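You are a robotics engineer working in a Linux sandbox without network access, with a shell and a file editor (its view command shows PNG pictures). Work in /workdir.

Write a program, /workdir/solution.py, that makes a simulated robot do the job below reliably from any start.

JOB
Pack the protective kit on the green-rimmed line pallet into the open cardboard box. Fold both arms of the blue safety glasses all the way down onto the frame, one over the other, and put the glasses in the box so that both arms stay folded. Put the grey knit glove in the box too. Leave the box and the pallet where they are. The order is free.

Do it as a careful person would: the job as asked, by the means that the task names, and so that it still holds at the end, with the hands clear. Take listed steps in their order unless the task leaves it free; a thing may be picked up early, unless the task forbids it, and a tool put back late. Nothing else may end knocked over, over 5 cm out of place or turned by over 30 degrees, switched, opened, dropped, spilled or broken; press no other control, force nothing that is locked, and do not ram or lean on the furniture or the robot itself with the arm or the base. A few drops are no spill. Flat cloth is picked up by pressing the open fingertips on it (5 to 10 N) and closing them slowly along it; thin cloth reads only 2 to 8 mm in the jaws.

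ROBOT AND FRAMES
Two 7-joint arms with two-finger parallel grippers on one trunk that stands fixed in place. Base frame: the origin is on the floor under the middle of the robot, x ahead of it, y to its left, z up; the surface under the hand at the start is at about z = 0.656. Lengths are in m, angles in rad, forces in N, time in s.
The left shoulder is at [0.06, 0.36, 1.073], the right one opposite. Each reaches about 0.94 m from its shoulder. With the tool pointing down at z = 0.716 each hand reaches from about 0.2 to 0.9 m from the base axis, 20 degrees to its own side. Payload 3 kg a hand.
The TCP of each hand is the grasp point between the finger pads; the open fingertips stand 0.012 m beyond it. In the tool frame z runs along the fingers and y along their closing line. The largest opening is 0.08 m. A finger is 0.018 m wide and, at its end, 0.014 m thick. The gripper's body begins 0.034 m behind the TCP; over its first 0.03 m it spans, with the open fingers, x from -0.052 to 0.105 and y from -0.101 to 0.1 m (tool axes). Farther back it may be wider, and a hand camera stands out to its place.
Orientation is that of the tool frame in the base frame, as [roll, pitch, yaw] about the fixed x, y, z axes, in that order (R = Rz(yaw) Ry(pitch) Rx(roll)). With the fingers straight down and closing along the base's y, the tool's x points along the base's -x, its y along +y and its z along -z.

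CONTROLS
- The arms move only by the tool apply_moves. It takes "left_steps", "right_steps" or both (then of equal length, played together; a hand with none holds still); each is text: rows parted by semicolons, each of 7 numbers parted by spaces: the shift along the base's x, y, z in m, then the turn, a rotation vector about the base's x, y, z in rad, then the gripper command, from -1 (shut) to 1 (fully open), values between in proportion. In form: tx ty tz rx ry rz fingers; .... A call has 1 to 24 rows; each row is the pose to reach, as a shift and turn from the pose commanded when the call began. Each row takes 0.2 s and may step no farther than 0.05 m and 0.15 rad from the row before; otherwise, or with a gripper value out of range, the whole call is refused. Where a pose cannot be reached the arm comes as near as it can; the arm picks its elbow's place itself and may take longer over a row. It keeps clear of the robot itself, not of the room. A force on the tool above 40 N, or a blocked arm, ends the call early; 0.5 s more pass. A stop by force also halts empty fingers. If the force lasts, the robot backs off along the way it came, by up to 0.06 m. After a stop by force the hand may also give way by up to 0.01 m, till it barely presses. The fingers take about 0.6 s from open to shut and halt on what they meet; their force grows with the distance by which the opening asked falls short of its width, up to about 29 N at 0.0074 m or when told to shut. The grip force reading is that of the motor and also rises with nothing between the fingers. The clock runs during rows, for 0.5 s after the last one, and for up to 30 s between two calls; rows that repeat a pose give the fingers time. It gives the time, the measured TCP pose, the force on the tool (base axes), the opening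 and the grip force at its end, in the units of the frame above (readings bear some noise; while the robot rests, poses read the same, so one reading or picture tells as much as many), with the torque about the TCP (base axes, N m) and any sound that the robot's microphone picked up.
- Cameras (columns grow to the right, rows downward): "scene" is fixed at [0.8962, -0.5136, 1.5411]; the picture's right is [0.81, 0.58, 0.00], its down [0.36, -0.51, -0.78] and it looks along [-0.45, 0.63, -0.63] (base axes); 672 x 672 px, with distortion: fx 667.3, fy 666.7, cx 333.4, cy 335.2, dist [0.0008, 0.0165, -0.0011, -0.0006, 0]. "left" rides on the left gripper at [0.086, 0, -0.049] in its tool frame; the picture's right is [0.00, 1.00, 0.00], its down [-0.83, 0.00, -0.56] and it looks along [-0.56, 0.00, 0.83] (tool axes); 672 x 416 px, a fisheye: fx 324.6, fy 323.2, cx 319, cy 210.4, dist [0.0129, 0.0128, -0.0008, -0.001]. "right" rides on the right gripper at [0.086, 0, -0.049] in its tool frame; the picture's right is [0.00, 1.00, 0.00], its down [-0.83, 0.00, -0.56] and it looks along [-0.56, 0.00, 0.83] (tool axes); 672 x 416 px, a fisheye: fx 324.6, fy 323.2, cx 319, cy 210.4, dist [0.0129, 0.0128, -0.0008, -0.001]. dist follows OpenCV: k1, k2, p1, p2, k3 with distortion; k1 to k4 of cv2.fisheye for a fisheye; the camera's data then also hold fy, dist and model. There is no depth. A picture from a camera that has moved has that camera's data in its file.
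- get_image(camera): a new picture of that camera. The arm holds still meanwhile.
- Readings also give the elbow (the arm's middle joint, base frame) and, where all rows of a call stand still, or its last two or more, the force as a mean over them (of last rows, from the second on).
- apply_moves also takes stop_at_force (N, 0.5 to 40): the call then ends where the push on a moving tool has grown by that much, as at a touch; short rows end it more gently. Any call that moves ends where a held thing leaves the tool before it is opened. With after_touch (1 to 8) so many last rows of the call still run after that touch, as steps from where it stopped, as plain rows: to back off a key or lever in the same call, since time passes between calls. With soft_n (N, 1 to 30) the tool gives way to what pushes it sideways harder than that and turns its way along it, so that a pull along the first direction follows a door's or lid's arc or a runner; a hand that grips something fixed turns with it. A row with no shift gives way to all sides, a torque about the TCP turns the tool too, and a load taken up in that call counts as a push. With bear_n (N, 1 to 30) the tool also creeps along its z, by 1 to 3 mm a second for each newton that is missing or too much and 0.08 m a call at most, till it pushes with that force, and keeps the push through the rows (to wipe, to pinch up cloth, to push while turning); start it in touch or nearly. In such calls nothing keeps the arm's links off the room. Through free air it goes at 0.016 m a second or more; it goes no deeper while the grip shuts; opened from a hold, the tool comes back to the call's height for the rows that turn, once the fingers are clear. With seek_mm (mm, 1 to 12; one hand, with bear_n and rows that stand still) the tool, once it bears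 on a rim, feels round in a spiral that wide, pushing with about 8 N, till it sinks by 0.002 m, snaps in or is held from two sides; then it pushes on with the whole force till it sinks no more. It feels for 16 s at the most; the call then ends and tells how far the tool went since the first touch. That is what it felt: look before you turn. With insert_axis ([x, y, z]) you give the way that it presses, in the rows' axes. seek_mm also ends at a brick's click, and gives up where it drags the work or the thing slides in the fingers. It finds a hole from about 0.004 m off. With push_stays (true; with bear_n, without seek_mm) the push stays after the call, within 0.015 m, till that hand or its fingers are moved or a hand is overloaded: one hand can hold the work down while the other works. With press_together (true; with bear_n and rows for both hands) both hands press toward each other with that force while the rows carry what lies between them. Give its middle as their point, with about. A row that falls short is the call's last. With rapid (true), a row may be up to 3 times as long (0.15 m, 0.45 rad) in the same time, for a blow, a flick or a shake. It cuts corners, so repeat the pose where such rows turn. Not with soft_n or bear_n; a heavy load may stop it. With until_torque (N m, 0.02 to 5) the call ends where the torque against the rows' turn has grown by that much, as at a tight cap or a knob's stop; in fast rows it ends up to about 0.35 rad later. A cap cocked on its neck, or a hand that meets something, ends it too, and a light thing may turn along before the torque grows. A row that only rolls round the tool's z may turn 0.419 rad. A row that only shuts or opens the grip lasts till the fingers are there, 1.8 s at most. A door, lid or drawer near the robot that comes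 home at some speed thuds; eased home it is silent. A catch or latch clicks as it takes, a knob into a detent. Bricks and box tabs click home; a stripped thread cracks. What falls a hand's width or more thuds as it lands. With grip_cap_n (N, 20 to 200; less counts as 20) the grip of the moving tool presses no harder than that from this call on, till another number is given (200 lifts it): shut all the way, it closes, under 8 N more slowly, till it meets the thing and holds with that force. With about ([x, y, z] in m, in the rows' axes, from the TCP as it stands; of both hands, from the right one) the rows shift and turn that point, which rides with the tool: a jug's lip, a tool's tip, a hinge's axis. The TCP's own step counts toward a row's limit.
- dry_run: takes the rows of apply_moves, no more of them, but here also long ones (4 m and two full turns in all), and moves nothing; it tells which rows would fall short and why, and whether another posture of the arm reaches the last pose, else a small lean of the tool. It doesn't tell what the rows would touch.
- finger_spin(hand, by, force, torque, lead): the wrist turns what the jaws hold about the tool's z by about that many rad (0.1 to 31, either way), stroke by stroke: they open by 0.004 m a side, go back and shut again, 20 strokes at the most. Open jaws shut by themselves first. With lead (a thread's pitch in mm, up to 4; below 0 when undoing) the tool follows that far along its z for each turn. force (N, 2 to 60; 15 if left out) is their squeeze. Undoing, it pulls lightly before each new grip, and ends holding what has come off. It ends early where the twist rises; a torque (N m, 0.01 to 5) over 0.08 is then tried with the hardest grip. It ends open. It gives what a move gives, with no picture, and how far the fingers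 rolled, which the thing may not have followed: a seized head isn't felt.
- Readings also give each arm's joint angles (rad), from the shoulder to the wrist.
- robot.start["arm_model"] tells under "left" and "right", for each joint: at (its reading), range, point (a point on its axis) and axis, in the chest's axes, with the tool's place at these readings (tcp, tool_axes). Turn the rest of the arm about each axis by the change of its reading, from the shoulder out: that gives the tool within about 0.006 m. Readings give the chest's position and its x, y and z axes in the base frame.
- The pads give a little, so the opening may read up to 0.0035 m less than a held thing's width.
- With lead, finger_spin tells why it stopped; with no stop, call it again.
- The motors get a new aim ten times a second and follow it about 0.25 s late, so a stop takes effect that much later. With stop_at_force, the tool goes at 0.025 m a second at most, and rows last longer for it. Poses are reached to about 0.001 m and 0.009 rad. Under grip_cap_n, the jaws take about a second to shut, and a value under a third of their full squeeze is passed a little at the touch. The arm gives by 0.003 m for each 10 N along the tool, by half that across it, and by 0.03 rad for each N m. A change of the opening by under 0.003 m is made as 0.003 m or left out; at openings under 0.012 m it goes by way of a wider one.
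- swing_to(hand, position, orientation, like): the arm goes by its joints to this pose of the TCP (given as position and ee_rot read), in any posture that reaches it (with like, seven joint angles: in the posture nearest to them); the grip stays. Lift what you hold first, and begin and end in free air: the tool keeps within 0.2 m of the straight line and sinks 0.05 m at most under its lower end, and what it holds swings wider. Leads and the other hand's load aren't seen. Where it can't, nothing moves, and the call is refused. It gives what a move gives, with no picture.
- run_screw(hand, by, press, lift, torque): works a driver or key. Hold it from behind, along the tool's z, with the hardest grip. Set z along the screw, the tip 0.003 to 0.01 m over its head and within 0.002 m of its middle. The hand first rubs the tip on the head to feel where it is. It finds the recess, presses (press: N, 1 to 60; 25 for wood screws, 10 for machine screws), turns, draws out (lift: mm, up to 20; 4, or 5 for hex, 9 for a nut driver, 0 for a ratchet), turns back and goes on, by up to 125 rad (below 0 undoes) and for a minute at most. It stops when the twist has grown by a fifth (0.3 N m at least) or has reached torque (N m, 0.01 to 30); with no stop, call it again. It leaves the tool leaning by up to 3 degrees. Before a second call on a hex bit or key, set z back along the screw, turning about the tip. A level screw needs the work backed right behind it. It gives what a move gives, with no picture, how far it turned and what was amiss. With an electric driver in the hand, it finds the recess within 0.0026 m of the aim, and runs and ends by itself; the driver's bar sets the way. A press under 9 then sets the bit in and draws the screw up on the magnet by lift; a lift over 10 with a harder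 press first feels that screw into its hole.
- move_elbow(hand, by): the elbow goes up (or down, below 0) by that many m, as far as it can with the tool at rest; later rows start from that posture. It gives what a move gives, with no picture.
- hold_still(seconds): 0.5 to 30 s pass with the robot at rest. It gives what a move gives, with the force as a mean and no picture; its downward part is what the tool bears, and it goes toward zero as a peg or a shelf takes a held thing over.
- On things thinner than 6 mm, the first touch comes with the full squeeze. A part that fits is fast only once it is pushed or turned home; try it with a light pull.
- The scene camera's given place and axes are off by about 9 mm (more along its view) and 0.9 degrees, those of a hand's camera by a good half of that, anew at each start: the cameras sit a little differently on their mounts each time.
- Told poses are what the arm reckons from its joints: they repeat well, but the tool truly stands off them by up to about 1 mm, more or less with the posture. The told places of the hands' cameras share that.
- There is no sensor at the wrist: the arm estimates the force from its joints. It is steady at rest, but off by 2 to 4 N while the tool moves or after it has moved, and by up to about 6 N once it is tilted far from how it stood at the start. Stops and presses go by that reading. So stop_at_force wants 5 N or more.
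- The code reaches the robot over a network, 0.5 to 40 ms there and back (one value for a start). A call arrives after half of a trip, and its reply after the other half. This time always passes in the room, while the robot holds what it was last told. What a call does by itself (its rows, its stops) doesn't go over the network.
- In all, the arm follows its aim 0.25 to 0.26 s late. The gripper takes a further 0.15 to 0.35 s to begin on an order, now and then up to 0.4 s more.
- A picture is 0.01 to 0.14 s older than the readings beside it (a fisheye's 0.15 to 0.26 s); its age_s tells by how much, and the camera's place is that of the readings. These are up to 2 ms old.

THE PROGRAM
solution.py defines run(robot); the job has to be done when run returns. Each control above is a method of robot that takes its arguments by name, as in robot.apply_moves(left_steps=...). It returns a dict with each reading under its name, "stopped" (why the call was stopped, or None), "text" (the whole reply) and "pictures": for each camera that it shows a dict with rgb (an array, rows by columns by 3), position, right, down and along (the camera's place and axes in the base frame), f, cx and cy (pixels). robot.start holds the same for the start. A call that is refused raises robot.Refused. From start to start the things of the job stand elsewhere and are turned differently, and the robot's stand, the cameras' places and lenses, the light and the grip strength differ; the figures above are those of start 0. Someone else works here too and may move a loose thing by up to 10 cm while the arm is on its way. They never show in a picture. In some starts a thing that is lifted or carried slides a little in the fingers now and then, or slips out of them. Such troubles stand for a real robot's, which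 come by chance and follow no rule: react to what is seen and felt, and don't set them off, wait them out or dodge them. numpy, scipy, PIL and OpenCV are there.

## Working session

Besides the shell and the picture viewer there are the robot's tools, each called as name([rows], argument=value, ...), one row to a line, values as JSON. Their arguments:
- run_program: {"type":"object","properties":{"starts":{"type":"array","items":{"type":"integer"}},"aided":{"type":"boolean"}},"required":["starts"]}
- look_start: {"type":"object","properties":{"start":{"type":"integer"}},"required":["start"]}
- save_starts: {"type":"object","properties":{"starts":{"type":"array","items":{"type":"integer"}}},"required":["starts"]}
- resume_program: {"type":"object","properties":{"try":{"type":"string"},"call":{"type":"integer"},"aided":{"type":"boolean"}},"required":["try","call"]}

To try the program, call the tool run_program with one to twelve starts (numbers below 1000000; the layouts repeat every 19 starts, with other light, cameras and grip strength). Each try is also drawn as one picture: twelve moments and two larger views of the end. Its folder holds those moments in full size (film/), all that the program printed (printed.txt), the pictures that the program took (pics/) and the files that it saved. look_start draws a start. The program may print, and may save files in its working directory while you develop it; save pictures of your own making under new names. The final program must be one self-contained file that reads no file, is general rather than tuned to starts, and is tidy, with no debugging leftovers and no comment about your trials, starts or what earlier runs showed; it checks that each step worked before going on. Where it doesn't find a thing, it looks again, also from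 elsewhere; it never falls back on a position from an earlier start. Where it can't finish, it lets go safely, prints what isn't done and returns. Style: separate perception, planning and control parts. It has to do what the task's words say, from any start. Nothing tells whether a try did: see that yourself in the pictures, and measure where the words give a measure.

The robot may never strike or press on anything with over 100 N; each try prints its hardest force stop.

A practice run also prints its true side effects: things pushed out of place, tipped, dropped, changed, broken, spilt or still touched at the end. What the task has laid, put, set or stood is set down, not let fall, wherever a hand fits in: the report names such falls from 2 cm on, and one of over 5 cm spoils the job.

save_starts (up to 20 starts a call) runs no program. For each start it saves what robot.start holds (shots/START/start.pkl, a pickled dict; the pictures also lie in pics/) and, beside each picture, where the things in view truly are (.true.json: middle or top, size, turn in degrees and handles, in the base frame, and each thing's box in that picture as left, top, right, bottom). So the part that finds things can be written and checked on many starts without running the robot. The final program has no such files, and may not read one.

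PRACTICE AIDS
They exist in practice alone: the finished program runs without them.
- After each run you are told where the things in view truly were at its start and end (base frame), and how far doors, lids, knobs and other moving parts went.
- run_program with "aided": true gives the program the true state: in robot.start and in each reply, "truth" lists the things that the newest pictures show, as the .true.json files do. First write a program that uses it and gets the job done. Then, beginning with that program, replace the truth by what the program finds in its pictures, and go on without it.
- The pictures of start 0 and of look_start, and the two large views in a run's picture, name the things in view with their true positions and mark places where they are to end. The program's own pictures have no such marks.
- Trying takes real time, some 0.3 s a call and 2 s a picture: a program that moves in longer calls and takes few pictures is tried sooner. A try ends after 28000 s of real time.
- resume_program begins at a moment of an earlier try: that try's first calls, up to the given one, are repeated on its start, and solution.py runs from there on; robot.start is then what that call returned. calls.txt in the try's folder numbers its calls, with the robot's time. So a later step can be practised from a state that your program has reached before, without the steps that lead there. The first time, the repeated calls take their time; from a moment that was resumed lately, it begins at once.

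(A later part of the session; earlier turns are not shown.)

```bash
cd /workdir && cat dev/p5_job.py
```

```text
# ======================================================================================
# The job: keep track of the things, and choose the next step from what is seen
# ======================================================================================

PALLET_HEIGHT = 0.72        # first guess; the fit of the glasses measures it
GOOD_MATCH = 0.75
SURE_MATCH = 0.88
MOST_STEPS = 14
MOST_PRESSES = 2


class Moved(Setback):
    """A picture taken on the way shows a thing away from where it was."""


def surroundings(place, size):
    """The corners of a cube that rests on a place."""
    return place + size * (np.array(list(product((-0.5, 0.5), repeat=3))) + Z / 2)


def points_of(thing):
    return NO_POINTS if thing is None else thing.points()


class Scout:
    """Moves the hand cameras to find the things, and holds what is known about them.

    `box`, `glasses` and `glove` are None while they have not been found.
    """

    def __init__(self, rig, planner, pilot):
        self.rig, self.planner, self.pilot = rig, planner, pilot
        self.table = PALLET_HEIGHT
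        self.glasses = self.glove = None
        self.calibrated = set()
        self.wary = True                        # whether the things are checked on the way to them
        self.views = list(rig.first_views)      # the latest pictures, oldest first

    @property
    def box(self):
        return self.planner.box

    def survey(self, alarmed):
        """Find all three things afresh. If an alarm proves false, the next approach goes unchecked."""
        before = self.places()
        if self.box is None and not self.spot_box():
            return
        uncalibrated = [] if self.calibrated else HANDS
        for hand in uncalibrated:
            self.find_glasses(hand)
        for _ in range(3):
            if self.measure_box() or not self.spot_box():
                break
        if not uncalibrated:
            self.track_glasses(self.glasses)
        self.track_glove(self.glove)
        after = self.places()
        self.wary = not (alarmed and len(before) == len(after) and np.allclose(before, after, atol=0.006))

    def places(self):
        """A few points on each known thing, by which a move of any of them shows."""
        things = [thing for thing in (self.glasses, self.glove) if thing is not None]
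        return np.vstack([thing.world([0 * X, 0.07 * X]) for thing in things] + [self.box.origin if self.box else NO_POINTS])

    def view(self, name):
        self.views = self.views[-3:] + [self.rig.view(name)]
        return self.views[-1]

    def look(self, hand, points, yaws, lean=0.0, distance=0.34):
        """A list with one view of the points, or an empty one if the hand can't get there."""
        path = self.planner.look(hand, points, yaws, lean, distance)
        if path is None:
            return []
        self.pilot.fly(path)
        self.rig.jaws(hand, FULL_OPENING)
        return [self.view(hand)]

    def wider_search(self):
        """Groups of views from ever more places: the latest ones, then new ones all over the work."""
        yield self.views[::-1]
        for hand in HANDS:
            self.pilot.park(hand)
        yield [self.view("scene")]
        for lookout in self.planner.lookouts():
            self.pilot.fly(lookout)
            yield [self.view(lookout.hand)]

    def hand_for(self, place):
        """The hand that is to look at a place: the one at work, if it is not too far away."""
        hand = self.pilot.busy_hand
        if hand is None or np.linalg.norm((place - self.planner.arms[hand].shoulder)[:2]) > HOVER_REACH:
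            return self.planner.nearer_hand(place)
        return hand

    def support_at(self, place):
        return self.box.floor if self.box.contains(place) else self.table

    # ---- the box ----

    def spot_box(self):
        """Place the box roughly, from whatever views show it. Returns whether one did."""
        for views in self.wider_search():
            near = spot_colour(views, cardboard_mask, self.table + 0.6 * BOX_HEIGHT, 0.25)
            box = None if near is None else fit_box(views, near, self.table, 0.008)
            if box is not None:
                self.planner.box = box
                return True
        return False

    def measure_box(self):
        """Fit the box in a view from above it. Returns whether it fitted."""
        rim = self.box.corners(BOX_RIM + 0.02, BOX_HEIGHT + 0.001)
        views = self.look(self.hand_for(self.box.origin), rim, self.box.yaw + np.array([-1, 1]) * np.pi / 2, 0.3, 0.38)
        box = fit_box(views, self.box.origin, self.table, 0.004)
        if box is None or box_match(views[0], box) < 0.7:
            return False
        self.planner.box = box
        return True

    def check_box(self, hand):
        if box_has_moved(self.view(hand), self.box) and self.wary:
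            raise Moved("the box is not where it was")

    # ---- the glasses ----

    def examine_glasses(self, hand, near):
        """Fit the glasses in views from three sides, or None. This also calibrates the hand's camera, once."""
        camera = self.rig.cameras[hand]
        toward, views = azimuth(near - self.planner.arms[hand].shoulder), []
        for side, lean in ((-1.3, 0.3), (0.0, 0.0), (1.3, 0.15)):
            place = np.array([*near[:2], self.support_at(near)])
            views += self.look(hand, surroundings(place, 0.13), [toward + side], lean)
            near = spot_colour(views, frame_mask, place[2] + 0.04, 0.09)
            if near is None:
                return None
        glasses, mounts, match = search_glasses(views, near, self.support_at(near), self.box,
                                                () if hand in self.calibrated else (camera,))
        if match < GOOD_MATCH:
            return None
        if not self.calibrated and not self.box.contains(glasses.middle):
            self.table = glasses.lowest
        camera.mount = mounts.get(camera, camera.mount)
        self.calibrated.add(hand)
        self.planner.edge = find_edge(views, self.table)
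        return glasses

    def find_glasses(self, hand=None):
        for views in self.wider_search():
            near = spot_colour(views, frame_mask, self.table + 0.04, 0.09)
            self.glasses = None if near is None else self.examine_glasses(hand or self.hand_for(near), near)
            if self.glasses is not None:
                return

    def track_glasses(self, expected):
        """Look at the glasses from the side, where they are expected; search if they are not so."""
        if expected is not None:
            sides = expected.yaw + np.array([-1, 1]) * np.pi / 2
            views = self.look(self.hand_for(expected.middle), expected.points(), sides)
            self.glasses, _ = fit_glasses(views, expected, self.support_at(expected.middle))
            if worst_match(views, self.glasses, self.box) > SURE_MATCH and self.glasses.open_arms == expected.open_arms:
                self.planner.edge = find_edge(views, self.table)
                return
        self.find_glasses()

    def check_glasses(self, hand):
        self.check_box(hand)
        if glasses_have_moved(self.views[-1], self.glasses, self.box) and self.wary:
            raise Moved("the glasses are not where they were")

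    # ---- the glove ----

    def examine_glove(self, expected):
        """The glove as a view from above the place of `expected` shows it, or None."""
        hand = self.hand_for(expected.base)
        views = self.look(hand, expected.points(), expected.yaw + np.array([-0.7, 0.0, 0.7]), 0.3)
        return find_glove(views[0], self.table, self.box, expected) if views else None

    def track_glove(self, expected):
        """Look at the glove where it is expected; search if it is not there."""
        self.glove = None if expected is None else self.examine_glove(expected)
        for views in self.wider_search() if self.glove is None else ():
            glimpse = next(filter(None, (find_glove(view, self.table, self.box) for view in views)), None)
            self.glove = None if glimpse is None else self.examine_glove(glimpse)
            if self.glove is not None:
                return

    def check_glove(self, hand):
        self.check_box(hand)
        if glove_has_moved(self.views[-1], self.glove, self.box) and self.wary:
            raise Moved("the glove is not where it was")

    # ---- the pallet ----

    def bare_top(self, place, own=NO_POINTS):
        """A map of the free pallet around a place, from two views."""
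        hand = self.planner.nearer_hand(place - Y * 0.2)
        toward, views = azimuth(place - self.planner.arms[hand].shoulder), []
        for side in (-0.8, 0.8):
            views += self.look(hand, surroundings(place, 0.1), [toward + side], 0.3, 0.45)
        return BareTop(views, place, self.table, self.box, own)


class Packer:
    """Does the job step by step, looking again after each step."""

    def __init__(self, robot):
        self.rig, self.planner = Rig(robot), Planner(robot.start)
        self.pilot = Pilot(self.rig, self.planner)
        self.scout = Scout(self.rig, self.planner, self.pilot)
        self.presses_due = [MOST_PRESSES] * 2       # for each arm; none once it is felt and seen on its stop
        self.glove_shifted = False

    def packed(self, thing):
        return thing is not None and self.planner.box.contains(thing.points()).mean() > 0.9

    def fold_glasses(self):
        """Fold an arm that is open or not known to be on its stop. Returns whether one was."""
        scout, glasses = self.scout, self.scout.glasses
        due = [arm for arm in (LEFT_ARM, RIGHT_ARM) if arm in glasses.open_arms or self.presses_due[arm] > 0]
        plan = self.planner.next_fold(glasses, due, points_of(scout.glove), self.pilot.busy_hand)
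        if plan is None:
            return False
        arm, path = plan
        felt = self.pilot.fold(path, scout.check_glasses)
        scout.track_glasses(glasses.with_folded(arm))
        seen = scout.glasses is not None and scout.glasses.folds[arm] > FOLD_STOP - FOLD_TOLERANCE / 2
        self.presses_due[arm] = 0 if felt and seen else self.presses_due[arm] - 1
        return True

    def move_glasses(self, motion, move, *checks):
        """Carry or shift the glasses. If that goes wrong, their arms have to be pressed again."""
        try:
            motion(move, self.scout.check_glasses, *checks)
        except Moved:
            raise
        except Setback:
            self.presses_due = [MOST_PRESSES] * 2
            raise
        self.scout.track_glasses(move.result)

    def pack_glasses(self):
        """Lay the folded glasses in the box, leaving room for the glove. Returns whether there was a way to."""
        scout = self.scout
        next_hold = None if scout.glove is None or self.packed(scout.glove) else wrist_hold(scout.glove)
        move = self.planner.pack(frame_holds(scout.glasses), points_of(scout.glove), next_hold)
        if move is None:
            return False
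        self.move_glasses(self.pilot.carry, move, scout.check_box)
        return True

    def shift_glasses(self):
        """Move the glasses to a place on the pallet with room to work. Returns whether there was a way to."""
        scout = self.scout
        move = self.planner.glasses_shift(scout.glasses, scout.bare_top(scout.glasses.base), points_of(scout.glove))
        if move is None:
            return False
        self.move_glasses(self.pilot.shift, move)
        return True

    def glasses_step(self):
        """Do the next thing that the glasses need. Returns whether anything was done."""
        glasses = self.scout.glasses
        if glasses is None or not frame_holds(glasses):
            return False
        if self.packed(glasses):
            return self.fold_glasses() if glasses.lens_down else bool(glasses.open_arms) and self.pack_glasses()
        if not self.planner.glasses_workable(glasses, points_of(self.scout.glove)) and self.shift_glasses():
            return True
        return (glasses.lens_down and self.fold_glasses()) or (not glasses.raised_arms and self.pack_glasses())

    def shift_glove(self, move):
        """Move the glove over the pallet, if a move was found. Returns whether one was."""
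        if move is None:
            return False
        self.pilot.shift(move, self.scout.check_glove)
        self.scout.track_glove(move.result)
        self.scout.measure_box()                    # the pallet rolls easily
        return True

    def glove_step(self):
        """Pack the glove, or first move it to where that goes well. Returns whether anything was done."""
        scout, glove, others = self.scout, self.scout.glove, points_of(self.scout.glasses)
        if glove is None or self.packed(glove):
            return False
        move = self.planner.pack([wrist_hold(glove)], others)
        if move is None or (move.put.score < CROWDED_SCORE and not self.glove_shifted):
            if self.shift_glove(self.planner.glove_shift(glove, scout.bare_top(glove.hem), others)):
                self.glove_shifted = True
                return True
        if move is None:
            return self.shift_glove(self.planner.glove_draw(glove, scout.bare_top(glove.base, glove.points()), others))
        self.pilot.carry(move, scout.check_glove, scout.check_box)
        scout.track_glove(move.result)
        scout.track_glasses(scout.glasses)
        return True

    def work(self):
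        """Take steps until none is left. After a setback all things are looked for afresh."""
        setback = Setback("nothing is known yet")
        for _ in range(MOST_STEPS):
            try:
                if setback is not None:
                    self.scout.survey(isinstance(setback, Moved))
                setback = None
                if self.scout.box is None or not (self.glasses_step() or self.glove_step()):
                    return
                self.scout.wary = True
            except Setback as trouble:
                print(f"Looking again: {trouble}.")
                setback = trouble
                if isinstance(trouble, Blocked):
                    self.planner.keep_further_off()

    def left_undone(self):
        glasses = self.scout.glasses
        checks = {"the glasses are not seen to be folded": glasses is not None and not glasses.open_arms,
                  "the glasses are not seen in the box": self.packed(glasses),
                  "the glove is not seen in the box": self.packed(self.scout.glove)}
        return [words for words, done in checks.items() if not done]


def run(robot):
    packer = Packer(robot)
    packer.work()
    packer.pilot.withdraw()
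    undone = packer.left_undone()
    print(f"Not done: {'; '.join(undone)}." if undone else "The glasses are folded and packed, and so is the glove.")
```

```bash
cd /workdir && cat dev/p1b_things.py dev/p4_control.py
```

```text
# The glasses' own frame: u runs from the left hinge to the right one, v from the lens's
# lower edge to the brow bar, and w from the front of the lens towards the ears.
LEFT_ARM, RIGHT_ARM = 0, 1
HINGES = np.array([[-0.072, 0.015, 0.041], [0.072, 0.023, 0.041]])
FOLD_STOP = np.radians(88)
FOLD_TOLERANCE = np.radians(6)      # how far pictures may misjudge a folded arm
ROD_RADIUS = 0.0027
HALF_BROW = np.array([[0.013, 0.0218, 0.0056], [0.033, 0.0218, 0.0070], [0.048, 0.0218, 0.0125],
                      [0.060, 0.0218, 0.0225], [0.0684, 0.0218, 0.0345], [0.072, 0.0218, 0.041]])
BROW = np.vstack([HALF_BROW[::-1] * [-1, 1, 1], HALF_BROW])
LENS_EDGES = np.vstack([BROW * [1, 0, 1] + [0, v, -0.0056] for v in (-0.0225, 0.0225)])
# One arm, as (distance from the hinge, bend inward, bend along v).
ARM_SHAPE = np.array([[0.0, 0.0, 0.0], [0.045, -0.0022, 0.0005], [0.0887, -0.0006, -0.003], [0.1116, 0.0056, -0.0213]])

# The glove's own frame: x runs from the middle of the hem to the fingers, y to the thumb.
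GLOVE_OUTLINE = 0.001 * np.array([
    (0, 29), (57, 30), (65, 38), (73, 58), (85, 71), (104, 81), (110, 79), (114, 71), (101, 60), (91, 47),
    (98, 42), (127, 51), (155, 60), (166, 58), (166, 46), (139, 31), (166, 28), (177, 21), (175, 12),
    (153, 2), (174, -4), (180, -12), (175, -20), (145, -25), (166, -41), (168, -50), (158, -53),
    (128, -45), (98, -40), (68, -37), (51, -30), (1, -29)])
GLOVE_THICKNESS = 0.028
GLOVE_HEM = np.array([0.003, 0.0, 0.016])


@dataclass
class Thing:
    """A loose thing's pose."""
    origin: np.ndarray
    axes: np.ndarray

    def world(self, points):
        return np.asarray(points) @ self.axes.T + self.origin

    @property
    def yaw(self):
        return azimuth(self.axes[:, 0])


@dataclass
class Glasses(Thing):
    folds: np.ndarray = field(default_factory=lambda: np.zeros(2))

    @staticmethod
    def arm_axes(arm, fold):
        """Rows: along the arm, inward from it, and along its hinge, in the glasses' frame."""
        side = np.sign(HINGES[arm, 0])
        return np.array([[-side * np.sin(fold), 0, np.cos(fold)], [-side * np.cos(fold), 0, -np.sin(fold)], Y])

    def arm(self, arm, fold=None):
        fold = self.folds[arm] if fold is None else fold
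        return self.world(HINGES[arm] + ARM_SHAPE @ self.arm_axes(arm, fold))

    def rods(self):
        """The blue parts as polylines: left arm, right arm, brow bar."""
        return [self.arm(LEFT_ARM), self.arm(RIGHT_ARM), self.world(BROW)]

    def points(self):
        return np.vstack([resample(rod, 0.008) for rod in self.rods()] + [self.world(LENS_EDGES)])

    @property
    def middle(self):
        return self.world([0, 0, 0.025])

    @property
    def lowest(self):
        arms = np.vstack([self.arm(LEFT_ARM), self.arm(RIGHT_ARM)])
        return min(self.world(LENS_EDGES)[:, 2].min(), arms[:, 2].min() - ROD_RADIUS)

    @property
    def base(self):
        return np.array([*self.middle[:2], self.lowest])

    @property
    def open_arms(self):
        return [arm for arm in (LEFT_ARM, RIGHT_ARM) if self.folds[arm] < FOLD_STOP - FOLD_TOLERANCE]

    @property
    def raised_arms(self):
        """The open arms that a fingertip can push down: those of glasses that lie on their lens."""
        return self.open_arms if self.lens_down else []

    @property
    def folded(self):
        return replace(self, folds=np.full(2, FOLD_STOP))

    def with_folded(self, arm):
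        return replace(self, folds=np.where(np.arange(2) == arm, FOLD_STOP, self.folds))

    @property
    def nearest_way(self):
        """The one of the frame's own six directions that points most nearly up."""
        up = self.axes[2]
        return np.sign(up) * (np.abs(up) == np.abs(up).max())

    @property
    def lens_down(self):
        return self.nearest_way[2] > 0


@dataclass
class Glove(Thing):
    thumb: int = 1      # +1 with the thumb on the left of the fingers' direction, else -1

    def outline(self):
        flat = resample(np.vstack([GLOVE_OUTLINE, GLOVE_OUTLINE[:1]]), 0.012)
        return np.column_stack([flat[:, 0], flat[:, 1] * self.thumb, np.full(len(flat), GLOVE_HEM[2])])

    def points(self):
        palm = [(x, y, GLOVE_THICKNESS) for x in np.arange(0.01, 0.16, 0.02) for y in (-0.015, 0.015)]
        return self.world(np.vstack([self.outline(), palm]))

    @property
    def base(self):
        return self.world([0.085, 0.005 * self.thumb, 0.0])

    @property
    def hem(self):
        return self.world(GLOVE_HEM)


# ======================================================================================
# Control: moves, jaws and pictures
# ======================================================================================

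MOST_ROWS = 24
FREE_STEP = 0.030           # length of a row in free air,
LOADED_STEP = 0.018         # with a thing in the hand,
NEAR_STEP = 0.007           # and close to the work
TURN_STEP = 0.10
TOUCH_FORCE = 7.0
SEAT_FORCE = 8.0
BUMP_FORCE = 12.0
EMPTY_WIDTH = 0.0015        # shut jaws that read less hold nothing


class Setback(Exception):
    """A step did not go as planned; the scene has to be looked at again."""


class Blocked(Setback):
    """The arm ran into something."""


class Rig:
    """The robot's arms, jaws and cameras."""

    def __init__(self, robot):
        self.robot, self.readings = robot, robot.start
        self.openings = dict.fromkeys(HANDS, FULL_OPENING)
        self.cameras = {name: Camera(picture) for name, picture in robot.start["pictures"].items()}
        self.first_views = [View(self.cameras[name], picture) for name, picture in robot.start["pictures"].items()]

    def pose(self, hand):
        return (np.array(self.readings[f"{hand}_position"]),
                Rotation.from_euler("xyz", self.readings[f"{hand}_ee_rot"]).as_matrix())

    def width(self, hand):
        return self.readings[f"{hand}_gripper_width"]

    def view(self, name):
        """A picture taken at rest, since the hand cameras lag behind the readings."""
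        self.readings = self.robot.hold_still(seconds=0.5)
        picture = self.robot.get_image(camera=name)["pictures"][name]
        return View(self.cameras[name], picture, self.width(name) if name in HANDS else FULL_OPENING)

    def swing(self, path):
        """Go by the joints to the hover at which a path starts."""
        angles = Rotation.from_matrix(path.orientations[0]).as_euler("xyz")
        self._call(self.robot.swing_to, hand=path.hand, position=path.positions[0].tolist(),
                   orientation=angles.tolist(), like=path.joints.tolist())
        if self.readings["stopped"] or np.linalg.norm(self.pose(path.hand)[0] - path.positions[0]) > 0.01:
            raise Setback(f"the {path.hand} hand did not reach its hover")

    def glide(self, hand, poses, step=FREE_STEP):
        """Move in straight lines through the poses."""
        stop = self._play(hand, self._rows(hand, poses, step))
        if stop:
            raise (Blocked if "blocked" in stop else Setback)(f"the {hand} hand {stop.split(';')[0]}")

    def feel(self, hand, position, step, force=TOUCH_FORCE):
        """Move slowly to a position, stopping at a touch. Returns whether it touched."""
        rows = self._rows(hand, [(position, self.pose(hand)[1])], step)
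        return bool(self._play(hand, rows, stop_at_force=force))

    def jaws(self, hand, opening):
        self.openings[hand] = opening
        self._play(hand, [self.pose(hand)])

    def grip(self, hand, closure):
        """Close the jaws, and wait until they have sunk into what they hold."""
        for _ in range(5):
            before = self.width(hand)
            self.jaws(hand, closure)
            if before - self.width(hand) < 0.0007:
                return

    def _rows(self, hand, poses, step):
        """The way through the poses, cut into steps that the controller accepts."""
        rows = [self.pose(hand)]
        for position, orientation in poses:
            last_position, last_orientation = rows[-1]
            shift, spin = position - last_position, turn_between(last_orientation, orientation)
            count = int(max(np.linalg.norm(shift) / step, np.linalg.norm(spin) / TURN_STEP)) + 1
            rows += [(last_position + shift * share, turn(spin * share) @ last_orientation)
                     for share in np.arange(1, count + 1) / count]
        return rows[1:]

    def _play(self, hand, rows, **options):
        """Send the rows. Returns why they were stopped, or None."""
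        grip = 2 * self.openings[hand] / FULL_OPENING - 1
        for first in range(0, len(rows), MOST_ROWS):
            position, orientation = self.pose(hand)
            steps = "; ".join(" ".join(f"{number:.5f}" for number in (*(p - position), *turn_between(orientation, o), grip))
                              for p, o in rows[first:first + MOST_ROWS])
            self._call(self.robot.apply_moves, **{f"{hand}_steps": steps}, **options)
            if self.readings["stopped"]:
                return self.readings["stopped"]
        return None

    def _call(self, control, **arguments):
        try:
            self.readings = control(**arguments)
        except self.robot.Refused as refusal:
            raise Setback(f"a move was refused: {refusal}") from refusal


class Pilot:
    """Makes whole motions of one hand at a time, with the other hand parked."""

    def __init__(self, rig, planner):
        self.rig, self.planner = rig, planner
        self.busy_hand = None

    def rise(self, hand, hover=HOVER_EMPTY, step=FREE_STEP):
        position, orientation = self.rig.pose(hand)
        if self.planner.box is not None and position[2] < self.planner.box.rim + hover - 0.005:
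            way = self.planner.descent(hand, position, hover)[-2::-1]
            self.rig.glide(hand, [(point, orientation) for point in way], step)

    def park(self, hand):
        parking = self.planner.parking(hand)
        if np.linalg.norm(self.rig.pose(hand)[0] - parking.positions[0]) > 0.02:
            self.rise(hand)
            self.rig.swing(parking)

    def withdraw(self):
        """Leave the work with both hands, as far as each can."""
        for hand in sorted(HANDS, key=lambda hand: hand != self.busy_hand):
            try:
                self.park(hand)
            except Setback as setback:
                print(f"Could not withdraw: {setback}.")

    def fly(self, path):
        """Bring a hand to the hover at which a path starts."""
        self.park(HANDS[1 - HANDS.index(path.hand)])
        self.rise(path.hand)
        self.rig.swing(path)
        self.busy_hand = path.hand

    def come_down(self, path, opening, check):
        """Follow a path's descent, calling `check` at its hover and again shortly before its end."""
        self.fly(path)
        self.rig.jaws(path.hand, opening)
        check(path.hand)
        self.rig.glide(path.hand, path.poses(1, DESCENT_STEPS - 1))
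        check(path.hand)
        end, orientation = path.poses()[DESCENT_STEPS - 1]
        if self.rig.feel(path.hand, end + 0.003 * Z, 0.005, BUMP_FORCE):
            raise Setback(f"the {path.hand} hand met something on its way down")
        if self.rig.feel(path.hand, end, 0.001):                # the ground is a little higher than measured
            self.rig.glide(path.hand, [(self.rig.pose(path.hand)[0] + GROUND_GAP * Z, orientation)])

    def fold(self, path, check):
        """Sweep an arm of the glasses down and press it lightly. Returns whether its stop was felt."""
        self.come_down(path, 0.0, check)
        sweep = path.poses(DESCENT_STEPS, DESCENT_STEPS + SWEEP_STEPS)
        end, orientation = sweep.pop()
        self.rig.glide(path.hand, sweep + [(end + 0.003 * Z, orientation)], NEAR_STEP)
        felt = self.rig.feel(path.hand, end - 0.008 * Z, 0.0005, SEAT_FORCE)
        self.rig.glide(path.hand, [(end + 0.02 * Z, orientation)], NEAR_STEP)
        self.rise(path.hand)
        return felt

    def pick(self, take, hold, check):
        """Grip a thing. If the grip is not snug, try again just beside it."""
        hand = take.hand
        self.come_down(take, hold.opening, check)
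        position, orientation = self.rig.pose(hand)
        self.rig.grip(hand, hold.closure)
        for aside in (-0.004, 0.004, -0.002, 0.002):
            if self.rig.width(hand) > hold.snug_width:
                self.rig.jaws(hand, hold.opening)
                self.rig.glide(hand, [(position + aside * hold.thing.axes[:, 0], orientation)])
                self.rig.grip(hand, hold.closure)
        self.check_grip(hand, hold)

    def holds(self, hand, hold):
        return self.rig.openings[hand] == hold.closure and hold.widths[0] < self.rig.width(hand) < hold.widths[1]

    def check_grip(self, hand, hold):
        if not self.holds(hand, hold):
            raise Setback(f"the {hand} hand does not hold its thing")

    def lay(self, path, hold, start):
        """Follow a path from the step `start` on, feel for the support at its end, and let go."""
        hand, end = path.hand, path.positions[-1]
        self.rig.glide(hand, path.poses(start, -1) + [(end + 0.02 * Z, path.orientations[-1])], LOADED_STEP)
        self.check_grip(hand, hold)
        self.rig.feel(hand, end, 0.002)
        self.release(hand, hold)

    def let_go(self, hand, hold):
        self.rig.jaws(hand, hold.opening)
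        position, orientation = self.rig.pose(hand)
        self.rig.glide(hand, [(position + 0.04 * Z, orientation)], NEAR_STEP)

    def release(self, hand, hold):
        """Let go and rise. A thing that may cling is felt for with the jaws, and set down again if it does."""
        position = self.rig.pose(hand)[0]
        self.let_go(hand, hold)
        for _ in range(4 if hold.clings else 0):
            self.rig.grip(hand, 0.0)
            if self.rig.width(hand) < EMPTY_WIDTH:
                break
            self.rig.feel(hand, position, 0.004)
            self.let_go(hand, hold)
        self.rise(hand)

    def put_back(self, take, hold):
        """After a setback: take what the hand still holds back as far as that goes, set it down, and let go."""
        hand = take.hand
        self.rig.jaws(hand, self.rig.openings[hand])            # lets jaws that have lost their thing close
        if self.holds(hand, hold) and np.linalg.norm(self.rig.pose(hand)[0] - hold.point) > 0.01:
            with suppress(Setback):
                self.rise(hand, HOVER_LOADED, LOADED_STEP)
                self.rig.swing(take)
                self.rig.glide(hand, take.poses(1, -1), LOADED_STEP)
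            if self.holds(hand, hold):
                self.rig.feel(hand, np.r_[self.rig.pose(hand)[0][:2], hold.point[2] + hold.release_lift], 0.003)
        self.release(hand, hold)

    def carry(self, move, check, check_box):
        """Take a thing, lift it over the rim, and lay it in the box."""
        hand = move.take.hand
        try:
            self.pick(move.take, move.hold, check)
            self.rig.glide(hand, move.take.poses(0, -1)[::-1], LOADED_STEP)
            self.check_grip(hand, move.hold)
            self.rig.swing(move.put)
            check_box(hand)
            self.lay(move.put, move.hold, 1)
        except Setback:
            self.put_back(move.take, move.hold)
            raise

    def shift(self, move, check):
        """Take a thing, and move it low over the pallet."""
        try:
            self.pick(move.take, move.hold, check)
            self.lay(move.put, move.hold, 0)
        except Setback:
            self.put_back(move.take, move.hold)
            raise
```

```bash
cd /workdir && cat dev/p3b_plans.py
```

```text
HAND_SPHERES = hand_spheres()
SHUT_FINGERTIPS = 0.001 * np.array(list(product(range(-9, 10, 2), range(-14, 15, 2), range(-12, 1, 2))))
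WALL_GAP = 0.010            # least distance kept from the box,
THING_GAP = 0.007           # from other things,
WORK_GAP = 0.0035           # and of the gripper's body from the thing worked on
GROUND_GAP = 0.0015         # least height of a fingertip over the pallet
EDGE_GAP = 0.070            # a thing that is lifted nearer than this to the pallet's edge could fall off it
AMPLE_MARGIN = 0.020        # more room than this makes a path no better
CROWDED_SCORE = -0.020      # a way into the box that scores less lays two things all but in touch
HOVER_EMPTY = 0.075         # height of the TCP over the box's rim while the arm swings
HOVER_LOADED = 0.140
HOVER_REACH = 0.71          # farthest that the TCP hovers from the shoulder
DESCENT_STEPS = 7
SWEEP_STEPS = 11
CARRY_STEPS = 6


@dataclass
class Path:
    """Tool poses for one hand, with the postures in which they start and end."""
    hand: str
    positions: np.ndarray
    orientations: np.ndarray
    joints: np.ndarray
    end_joints: np.ndarray
    score: float

    def poses(self, start=0, stop=None):
        return list(zip(self.positions, self.orientations))[start:stop]


@dataclass
class Hold:
    """How a thing may be taken."""
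    thing: Thing
    point: np.ndarray       # the TCP's place on it
    grips: list             # pairs of a tool orientation and its cost
    opening: float
    widths: tuple           # what the jaws read while they hold it
    release_lift: float     # how much higher it is let go than it was taken
    carry_lift: float       # how high it is lifted to be moved over the pallet
    snug_width: float = np.inf      # a soft thing that reads wider than this may be squeezed out
    closure: float = 0.0            # the opening that is asked for to hold it
    clings: bool = False            # whether it may stay on the jaws once they are open

    @cached_property
    def body(self):
        return self.thing.points()

    def point_for(self, grip):
        """The TCP's place for a grip: raised a little if a leaning fingertip would scrape the ground."""
        lowest = self.point[2] + ((SHUT_FINGERTIPS + Z * FINGERTIP) @ grip[2]).min()
        return self.point + Z * max(self.thing.base[2] + GROUND_GAP - lowest, 0)

    def laid(self, spots, points):
        """Where points of the thing come to be when it is set down at each spot (x, y, z, turn)."""
        return (points - self.thing.base) @ turn(spots[:, 3:] * Z).transpose(0, 2, 1) + spots[:, None, :3]

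    def load(self, grip, radius=0.004):
        """The thing as spheres in the tool frame."""
        points = (thinned(self.body, 40) - self.point) @ grip
        return np.column_stack([points, np.full(len(points), radius)])

    def moved(self, spot):
        """The thing as it lies once it is set down at a spot."""
        return replace(self.thing, origin=self.laid(spot[None], self.thing.origin[None])[0, 0],
                       axes=turn(Z * spot[3]) @ self.thing.axes)


@dataclass
class Move:
    """A way to move a thing: the hold, the paths that take it and set it down, and the spot where it ends."""
    hold: Hold
    take: Path
    put: Path
    spot: np.ndarray

    @property
    def score(self):
        return self.take.score + self.put.score

    @property
    def result(self):
        return self.hold.moved(self.spot)


def grips_across(yaw, leans, rolls=(0.0,)):
    """Orientations whose jaws close across the heading `yaw`, leaning along it and rolled about it."""
    def both_ways(sizes):
        return sorted({sign * size for size in sizes for sign in (-1, 1)})
    return [(turn(heading(yaw) * roll) @ tool_down(yaw + flip, lean, yaw), 0.015 * abs(lean) + 0.1 * abs(roll))
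            for flip, lean, roll in product((0, np.pi), both_ways(leans), both_ways(rolls))]


def frame_holds(glasses):
    """The ways to take the glasses by their frame, the best first; none if they stand on end."""
    places = {(0, 0, 1): [(-0.052, 0.0, 0.017), (0.052, 0.0, 0.017)],       # lens down: across an end, where it rises
              (0, 0, -1): [(-0.035, 0.0, 0.006), (0.035, 0.0, 0.006)],      # lens up: across the lens
              (0, -1, 0): [(-0.022, 0.007, 0.025)],                         # on an edge: over lens and arms,
              (0, 1, 0): [(0.0, 0.014, 0.025)]}                             # which also shuts the arms
    grips, held = grips_across(glasses.yaw, (0.0, 0.2, 0.4)), glasses if glasses.lens_down else glasses.folded
    return [Hold(held, glasses.world(place), [(grip, cost + 0.015 * rank) for grip, cost in grips],
                 FULL_OPENING if glasses.nearest_way[1] else 0.07, (0.028, 0.055), 0.001, 0.04)
            for rank, place in enumerate(places.get(tuple(glasses.nearest_way), []))]


def arm_hold(glasses, arm):
    """By the top of a standing arm."""
    along = Glasses.arm_axes(arm, glasses.folds[arm])[0] @ glasses.axes.T
    grips = grips_across(glasses.yaw + np.pi / 2, (0.0, 0.25, 0.5, 0.7), (0.0, 0.25))
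    return Hold(glasses, glasses.world(HINGES[arm] - 0.002 * Y) + 0.086 * along, grips, 0.04, (0.001, 0.012), 0.0, 0.04)


def wrist_hold(glove):
    """Low across the glove's wrist, short of the thumb. It is snug once the wrist arches up between the pads."""
    return Hold(glove, glove.world([0.040, 0.0, 0.0145]), grips_across(glove.yaw, (0.0, 0.2, 0.4)), FULL_OPENING,
                (0.002, 0.035), 0.014, 0.085, snug_width=0.011)


def finger_hold(glove):
    """Gently across the tips of the glove's two longest fingers; further in, a jaw would jam between two fingers."""
    return Hold(glove, glove.world([0.173, 0.003 * glove.thumb, 0.019]), grips_across(glove.yaw, (0.0, 0.2, 0.4)),
                0.056, (0.002, 0.035), 0.010, 0.018, closure=0.012, clings=True)


def crowding(points, laid):
    """The cost of laying a thing close to, or over, these points."""
    apart = distance_to(points * (X + Y), laid * (X + Y))
    return 0.08 * np.clip(1 - apart.min(axis=1) / 0.03, 0, 1) ** 2 + 0.3 * np.mean(apart < 0.014, axis=1)


class Planner:
    """Chooses tool paths that the arms can follow without touching anything but their work."""

    def __init__(self, start):
        chest = np.array(start["chest position"])
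        self.arms = {hand: ArmModel(start["arm_model"][hand], chest) for hand in HANDS}
        self.box = None
        self.edge = NO_POINTS       # the pallet's rim
        self.wall_gap = WALL_GAP

    def keep_further_off(self):
        """Leave more room to the box from now on."""
        self.wall_gap += 0.006

    # ---- paths in general ----

    def descent(self, hand, position, hover):
        """Positions from a hover straight down to `position`; a far hover is drawn in a little."""
        top = np.array([position[0], position[1], max(self.box.rim + hover, position[2])])
        out = (top - self.arms[hand].shoulder) * (X + Y)
        start = top - unit(out) * max(np.linalg.norm(out) - HOVER_REACH, 0)
        top[2] = max(top[2] - 0.06, position[2])
        return np.vstack([start, np.linspace(top, position, DESCENT_STEPS - 1)])

    def rank(self, hand, positions, orientations, costs, opening, others=NO_POINTS, work=None, load=None, joints=None):
        """The candidates that are reachable and clear, best first, as (index, Path).

        positions is candidates x steps x 3; orientations has one entry for each candidate, or for
        each of its steps. No part of the arm may touch `others`. `work` gives, for each step, the
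        points that only the fingers may touch. `load` are spheres in the tool frame that have to
        clear the box's walls. `joints` is the posture to start from, if the arm has no choice.
        """
        arm, fingers, (count, steps) = self.arms[hand], finger_spheres(opening), positions.shape[:2]
        orientations = np.broadcast_to(np.reshape(orientations, (count, -1, 3, 3)), (count, steps, 3, 3))
        extra = fingers if load is None else np.vstack([fingers, load])
        tool = np.vstack([HAND_SPHERES, extra])
        at_end = tool[:, :3] @ orientations[:, -1].transpose(0, 2, 1) + positions[:, -1:]
        alive = np.flatnonzero((self.box.wall_distance(at_end) - tool[:, 3]).min(axis=1) > self.wall_gap)
        if not len(alive):
            return []
        first = np.zeros((count, 7))
        first[alive] = arm.posture(positions[alive, 0], orientations[alive, 0])[0] if joints is None else joints
        joints, margin = first[alive], np.full(len(alive), AMPLE_MARGIN)
        for step in range(steps):
            joints, miss = arm.follow(joints, positions[alive, step], orientations[alive, step])
            centres, radii = arm.body(joints, extra)
            body = len(radii) - len(extra)
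            own = body + len(fingers)
            to_work = distance_to(work[step] if work else NO_POINTS, centres[:, :body]) - radii[:body]
            margin = np.min([
                margin,
                (self.box.wall_distance(centres) - radii).min(axis=1) - self.wall_gap,
                (centres[:, :body, 2] - radii[:body]).min(axis=1) - self.box.floor - THING_GAP,
                (distance_to(others, centres[:, :own]) - radii[:own]).min(axis=1) - THING_GAP,
                3 * (to_work.min(axis=1) - WORK_GAP),
                0.1 * (arm.slack(joints) - 0.08),
                np.where(miss < 0.002, np.inf, -1)], axis=0)
            alive, joints, margin = alive[margin > 0], joints[margin > 0], margin[margin > 0]
            if not len(alive):
                return []
        paths = [(i, Path(hand, positions[i], orientations[i], first[i], end, room - costs[i]))
                 for i, end, room in zip(alive, joints, margin)]
        return sorted(paths, key=lambda pair: -pair[1].score)

    def best(self, *arguments, **options):
        paths = self.rank(*arguments, **options)
        return paths[0][1] if paths else None

    def high_pose(self, hand, ahead, outward, yaw=0.0):
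        """A pose well above all things, placed from the hand's shoulder."""
        arm = self.arms[hand]
        position = arm.shoulder + [ahead, outward * np.sign(arm.shoulder[1]), 0.17]
        joints = arm.posture(position, tool_down(yaw))[0][0]
        return Path(hand, position[None], tool_down(yaw)[None], joints, joints, 0.0)

    def parking(self, hand):
        """A pose beside the work, out of the other arm's way."""
        return self.high_pose(hand, 0.32, 0.12)

    def lookouts(self):
        """Poses from which the hand cameras together see all that the arms reach."""
        return [self.high_pose(hand, ahead, outward) for hand in HANDS
                for ahead, outward in ((0.35, -0.15), (0.60, -0.15), (0.50, -0.36))]

    def nearer_hand(self, place):
        return min(HANDS, key=lambda hand: np.linalg.norm(place - self.arms[hand].shoulder))

    # ---- looking ----

    def look(self, hand, points, yaws, lean=0.0, distance=0.34):
        """A hover from which the hand's camera sees the points, near one of `yaws` and the given lean."""
        middle = (points.min(axis=0) + points.max(axis=0)) / 2
        positions, orientations, costs = [], [], []
        for yaw, tilt, aim in product(np.arange(24) * np.pi / 12, (-0.2, 0.0, 0.2, 0.4, 0.55), (0.08, 0.25, 0.42)):
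            orientation = tool_down(yaw, tilt, yaw)
            slope = CAMERA_PITCH - tilt - aim
            sight = heading(yaw) * np.sin(slope) - Z * np.cos(slope)
            eye_over_tcp = orientation @ CAMERA_IN_TOOL
            rise = max(distance * np.cos(slope), self.box.rim + HOVER_EMPTY + eye_over_tcp[2] - middle[2])
            eye = middle - sight * rise / np.cos(slope)
            unseen = np.mean(self.box.hides(eye, points) | ~self._in_sight(points - eye, orientation))
            positions.append([eye - eye_over_tcp])
            orientations.append(orientation)
            costs.append(unseen + 0.1 * np.abs(wrap(yaw - np.array(yaws))).min() + 0.15 * abs(tilt - lean) + 0.1 * aim)
        return self.best(hand, np.array(positions), np.array(orientations), costs, FULL_OPENING)

    @staticmethod
    def _in_sight(offsets, orientation):
        sine, cosine = np.sin(CAMERA_PITCH), np.cos(CAMERA_PITCH)
        x, y, z = (offsets @ orientation @ np.array([[0, 1, 0], [-cosine, 0, -sine], [-sine, 0, cosine]]).T).T
        across = np.hypot(x, y) + 1e-9
        x, y = np.arctan2(across, z) * np.array([x, y]) / across
        return clear_of_hand(x, y + 0.03, FULL_OPENING) & (y > -0.58) & (np.abs(x) < 0.9)

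    # ---- folding ----

    def fold_by(self, hand, glasses, arm, others):
        """The shut fingertips come down behind one arm, sweep it round its hinge to the stop, and rise."""
        angles = np.linspace(min(glasses.folds[arm], FOLD_STOP - 0.1), FOLD_STOP, SWEEP_STEPS)
        other_is_down = glasses.folds[1 - arm] > 1.3
        to_other = glasses.axes[:, 1] * np.sign(HINGES[1 - arm, 1] - HINGES[arm, 1])

        def touching(orientation, angle, gap):
            along, inward, hinge = Glasses.arm_axes(arm, angle) @ glasses.axes.T
            radius = np.interp(angle, [0, FOLD_STOP], [0.078, 0.064])
            tip = glasses.world(HINGES[arm] - 0.001 * Y) + along * radius - orientation[:, 2] * FINGERTIP
            bulk = SHUT_FINGERTIPS @ orientation.T
            return tip - inward * ((bulk[np.abs(bulk @ hinge) < ROD_RADIUS] @ inward).max() + ROD_RADIUS + 0.001 + gap)

        positions, orientations, costs = [], [], []
        leans = [(0.0, 0.0)] + list(product((0.25, 0.5, 0.7), np.arange(8) * np.pi / 4))
        for quarter, twist, (lean, toward) in product(range(4), (0.0, -0.3, 0.3), leans):
            orientation = tool_down(glasses.yaw + quarter * np.pi / 2 + twist, lean, glasses.yaw + toward)
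            dip = other_is_down * max(-orientation[:, 2] @ to_other, 0)     # the low edge would land on the other arm
            if dip < 0.2:
                sweep = [touching(orientation, angle, 0.0) for angle in angles]
                positions.append(np.vstack([self.descent(hand, touching(orientation, angles[0], 0.018), HOVER_EMPTY),
                                            sweep, self.descent(hand, sweep[-1], HOVER_EMPTY)[::-2]]))
                orientations.append(orientation)
                costs.append(0.012 * lean + 0.012 * abs(twist) + 0.002 * (quarter % 2) + 0.04 * dip)
        angles = np.r_[np.full(DESCENT_STEPS, angles[0]), angles, np.full(DESCENT_STEPS, FOLD_STOP)]
        still = others if other_is_down else np.vstack([others, resample(glasses.arm(1 - arm), 0.008)])
        work = [np.vstack([resample(glasses.arm(arm, angle), 0.008), glasses.world(BROW)]) for angle in angles]
        return self.best(hand, np.array(positions), np.array(orientations), costs, 0.0, still, work)

    def fold_in_turn(self, glasses, arms, others, busy_hand=None):
        """Paths that fold the arms in this order, as far as that can be done. The hand at work is favoured."""
        paths = []
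        for arm in arms:
            choice = [path for hand in HANDS if (path := self.fold_by(hand, glasses, arm, others))]
            if not choice:
                break
            paths.append(max(choice, key=lambda path: path.score + 0.006 * (path.hand == busy_hand)))
            glasses, busy_hand = glasses.with_folded(arm), paths[-1].hand
        return paths

    def next_fold(self, glasses, arms, others, busy_hand):
        """The one of `arms` that is best folded first and its path, or None."""
        plans = [(order[0], paths) for order in permutations(arms)
                 if (paths := self.fold_in_turn(glasses, order, others, busy_hand))]
        if not plans:
            return None
        arm, paths = max(plans, key=lambda plan: sum(1 + path.score for path in plan[1]))
        return arm, paths[0]

    # ---- carrying ----

    def clear_of_edge(self, hold):
        return distance_to(self.edge * (X + Y), hold.point * (X + Y)) > EDGE_GAP

    def takes(self, hand, hold, others):
        """The ways in which a hand can come down on a thing, best first."""
        orientations, costs = zip(*hold.grips)
        positions = np.array([self.descent(hand, hold.point_for(grip), HOVER_LOADED) for grip in orientations])
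        work = [hold.body] * DESCENT_STEPS
        return [path for _, path in self.rank(hand, positions, orientations, costs, hold.opening, others, work)]

    def ease_of(self, hold, others):
        """The score of the best way for either hand to take a thing; minus infinity if there is none."""
        return max((take.score for hand in HANDS for take in self.takes(hand, hold, others)), default=-np.inf)

    def puts(self, hand, grip, hold, spots, costs, others):
        """The ways down from a hover that set a held thing on one of the spots, best first."""
        if not len(spots):
            return []
        ends = hold.laid(spots, hold.point[None])[:, 0] + Z * hold.release_lift
        positions = np.array([self.descent(hand, end, HOVER_LOADED) for end in ends])
        orientations = turn(spots[:, 3:] * Z) @ grip
        return self.rank(hand, positions, orientations, costs, hold.opening, others, load=hold.load(grip))

    def box_spots(self, hold, fineness):
        """The spots at which a thing lies on the box's floor, clear of its walls."""
        grid = product(np.linspace(-0.12, 0.12, 12 * fineness + 1), np.linspace(-0.08, 0.08, 8 * fineness + 1),
                       np.linspace(0, 2 * np.pi, 12 * fineness, endpoint=False))
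        spots = np.array([[*self.box.world([x, y, BOX_FLOOR]), self.box.yaw + yaw - hold.thing.yaw]
                          for x, y, yaw in grid])
        return spots[self.box.contains(hold.laid(spots, hold.body), WALL_GAP + 0.004).all(axis=1)]

    def footprints(self, hold, fineness):
        """Parts of the box's floor that a thing and the fingers that lay it could take, with their costs."""
        spots, options = self.box_spots(hold, fineness), []
        ways = [(hand, take.orientations[-1], 0.0) for hand in HANDS for take in self.takes(hand, hold, NO_POINTS)[:2]]
        ways += [(self.nearer_hand(self.box.origin), grip, 0.012) for grip, cost in hold.grips if cost == 0]
        for hand, grip, extra in ways:
            shape = np.vstack([hold.body, finger_spheres(hold.opening + 0.02)[:, :3] @ grip.T + hold.point])
            laid = hold.laid(spots, shape)
            paths = self.puts(hand, grip, hold, spots, np.full(len(spots), extra), NO_POINTS)
            options += [(laid[i], -path.score) for i, path in paths[::len(paths) // 80 + 1]]
        return options

    def pack_on_grid(self, holds, others, next_hold, fineness):
        spots = self.box_spots(holds[0], fineness)
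        laid = holds[0].laid(spots, holds[0].body[::2])
        costs = crowding(others, laid)
        footprints = self.footprints(next_hold, fineness) if next_hold else []
        if footprints:
            costs += np.min([crowding(shape, laid) + cost for shape, cost in footprints], axis=0)
        moves = [Move(hold, take, put, spots[i]) for hold, hand in product(holds, HANDS)
                 for take in self.takes(hand, hold, others)[:5 * fineness]
                 for i, put in self.puts(hand, take.orientations[-1], hold, spots, costs, others)[:1]]
        return max(moves, key=lambda move: (self.clear_of_edge(move.hold), move.score), default=None)

    def pack(self, holds, others, next_hold=None):
        """The best move that lays a thing in the box by one of its holds, or None.

        With `next_hold`, room is left in the box for that thing. Where room is short, more spots are tried.
        """
        if self.box.wall_distance(holds[0].body).min() < 0:        # it would catch on a flap
            return None
        move = self.pack_on_grid(holds, others, next_hold, 1)
        if move is not None and move.put.score < CROWDED_SCORE:
            return self.pack_on_grid(holds, others, next_hold, 2)
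        return move

    # ---- making room ----

    def glasses_workable(self, glasses, others):
        """Whether the glasses can be folded, and safely lifted into the box, from where they lie."""
        move = self.pack(frame_holds(glasses.folded), others)
        return move is not None and self.clear_of_edge(move.hold) and any(
            len(self.fold_in_turn(glasses, order, others)) == len(order) for order in permutations(glasses.raised_arms))

    def free_spots(self, hold, spots, bare, others):
        """Those of the spots at which a thing lies on the bare pallet, and their costs."""
        laid = hold.laid(spots, thinned(hold.body, 40))
        room = np.minimum(bare.room_at(laid), distance_to(others, laid) - 0.02).min(axis=1)
        costs = (0.04 * np.linalg.norm(spots[:, :3] - hold.thing.base, axis=1) + 0.003 * np.abs(spots[:, 3])
                 - 0.5 * np.minimum(room, 0.04) - 0.2 * np.minimum(self.box.wall_distance(laid).min(axis=1), 0.12)
                 - 0.3 * np.minimum(distance_to(self.edge, laid).min(axis=1), EDGE_GAP))
        return spots[room > 0.015], costs[room > 0.015]

    def pallet_spots(self, hold, bare, others):
        """Spots on the bare pallet where the hand nearer to the box can take a thing, and their costs."""
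        grid = np.array(list(product(np.arange(-0.39, 0.31, 0.03), np.arange(-0.3, 0.31, 0.03), [0.0],
                                     np.arange(-4, 5) * np.pi / 6)))
        spots, costs = self.free_spots(hold, grid + [*hold.thing.base, 0.0], bare, others)
        hand, best = self.nearer_hand(self.box.origin), np.full(len(spots), np.inf)
        for grip in [grip for grip, cost in hold.grips if cost == 0]:
            for i, path in self.puts(hand, grip, hold, spots, costs, others):
                best[i] = min(best[i], -path.score)
        return spots[np.isfinite(best)], best[np.isfinite(best)]

    def shifts(self, take, hold, spots, costs, others):
        """The ways low over the pallet from a take to each of the spots, best first.

        A thing that lies close to the box may start out as close as it is.
        """
        shares = np.r_[np.linspace(0, 1, CARRY_STEPS), 1.0]
        lifts = np.r_[np.full(CARRY_STEPS, hold.carry_lift), hold.release_lift]
        ends = hold.laid(spots, hold.point[None])
        positions = hold.point + shares[:, None] * (ends - hold.point) + lifts[:, None] * Z
        spins = turn((spots[:, 3, None] * shares).reshape(-1, 1) * Z).reshape(len(spots), -1, 3, 3)
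        grip = take.orientations[-1]
        load = hold.load(grip, min(0.004, self.box.wall_distance(hold.body).min() - self.wall_gap - 0.003))
        return self.rank(take.hand, positions, spins @ grip, costs, hold.opening, others, load=load,
                         joints=take.end_joints)

    def shift_to(self, holds, spots, costs, others, workable):
        """A move, by one of the holds, to one of the spots at which the thing is `workable`, or None."""
        for hold in sorted(holds, key=self.clear_of_edge, reverse=True) if len(spots) else ():
            takes = sorted((take for hand in HANDS for take in self.takes(hand, hold, others)), key=lambda t: -t.score)
            moves = [Move(hold, take, shift, spots[i]) for take in takes[:3]
                     for i, shift in self.shifts(take, hold, spots, costs, others)[:12:3]]
            for move in sorted(moves, key=lambda move: -move.score)[:6]:
                if workable(move.result):
                    return move
        return None

    def glasses_shift(self, glasses, bare, others):
        """A move that takes the glasses to where they can be folded and packed, or None."""
        holds = [arm_hold(glasses, arm) for arm in glasses.raised_arms] + frame_holds(glasses)
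        return self.shift_to(holds, *self.pallet_spots(frame_holds(glasses)[0], bare, others), others,
                             lambda moved: self.glasses_workable(moved, others))

    def glove_shift(self, glove, bare, others):
        """A move that takes the glove, by its wrist, to where it can be packed, or None."""
        hold = wrist_hold(glove)
        return self.shift_to([hold], *self.pallet_spots(hold, bare, others), others,
                             lambda moved: self.pack([wrist_hold(moved)], others) is not None)

    def glove_draw(self, glove, bare, others):
        """A move that draws the glove along by its fingers, the cuff trailing, until its wrist is free; or None."""
        hold, wrist = finger_hold(glove), wrist_hold(glove).point * (X + Y) + glove.base * Z
        spots = np.array([[*(wrist + turn(spin * Z) @ (glove.base - wrist) + pull * heading(glove.yaw + spin)), spin]
                          for spin, pull in product(np.arange(-4, 5) * 0.2, np.arange(1, 6) * 0.02)])
        spots, costs = self.free_spots(hold, spots, bare, others)
        ease = np.array([self.ease_of(wrist_hold(hold.moved(spot)), others) for spot in spots])
        free = np.isfinite(ease)
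        return self.shift_to([hold], spots[free], (costs - ease)[free], others, lambda moved: True)
```

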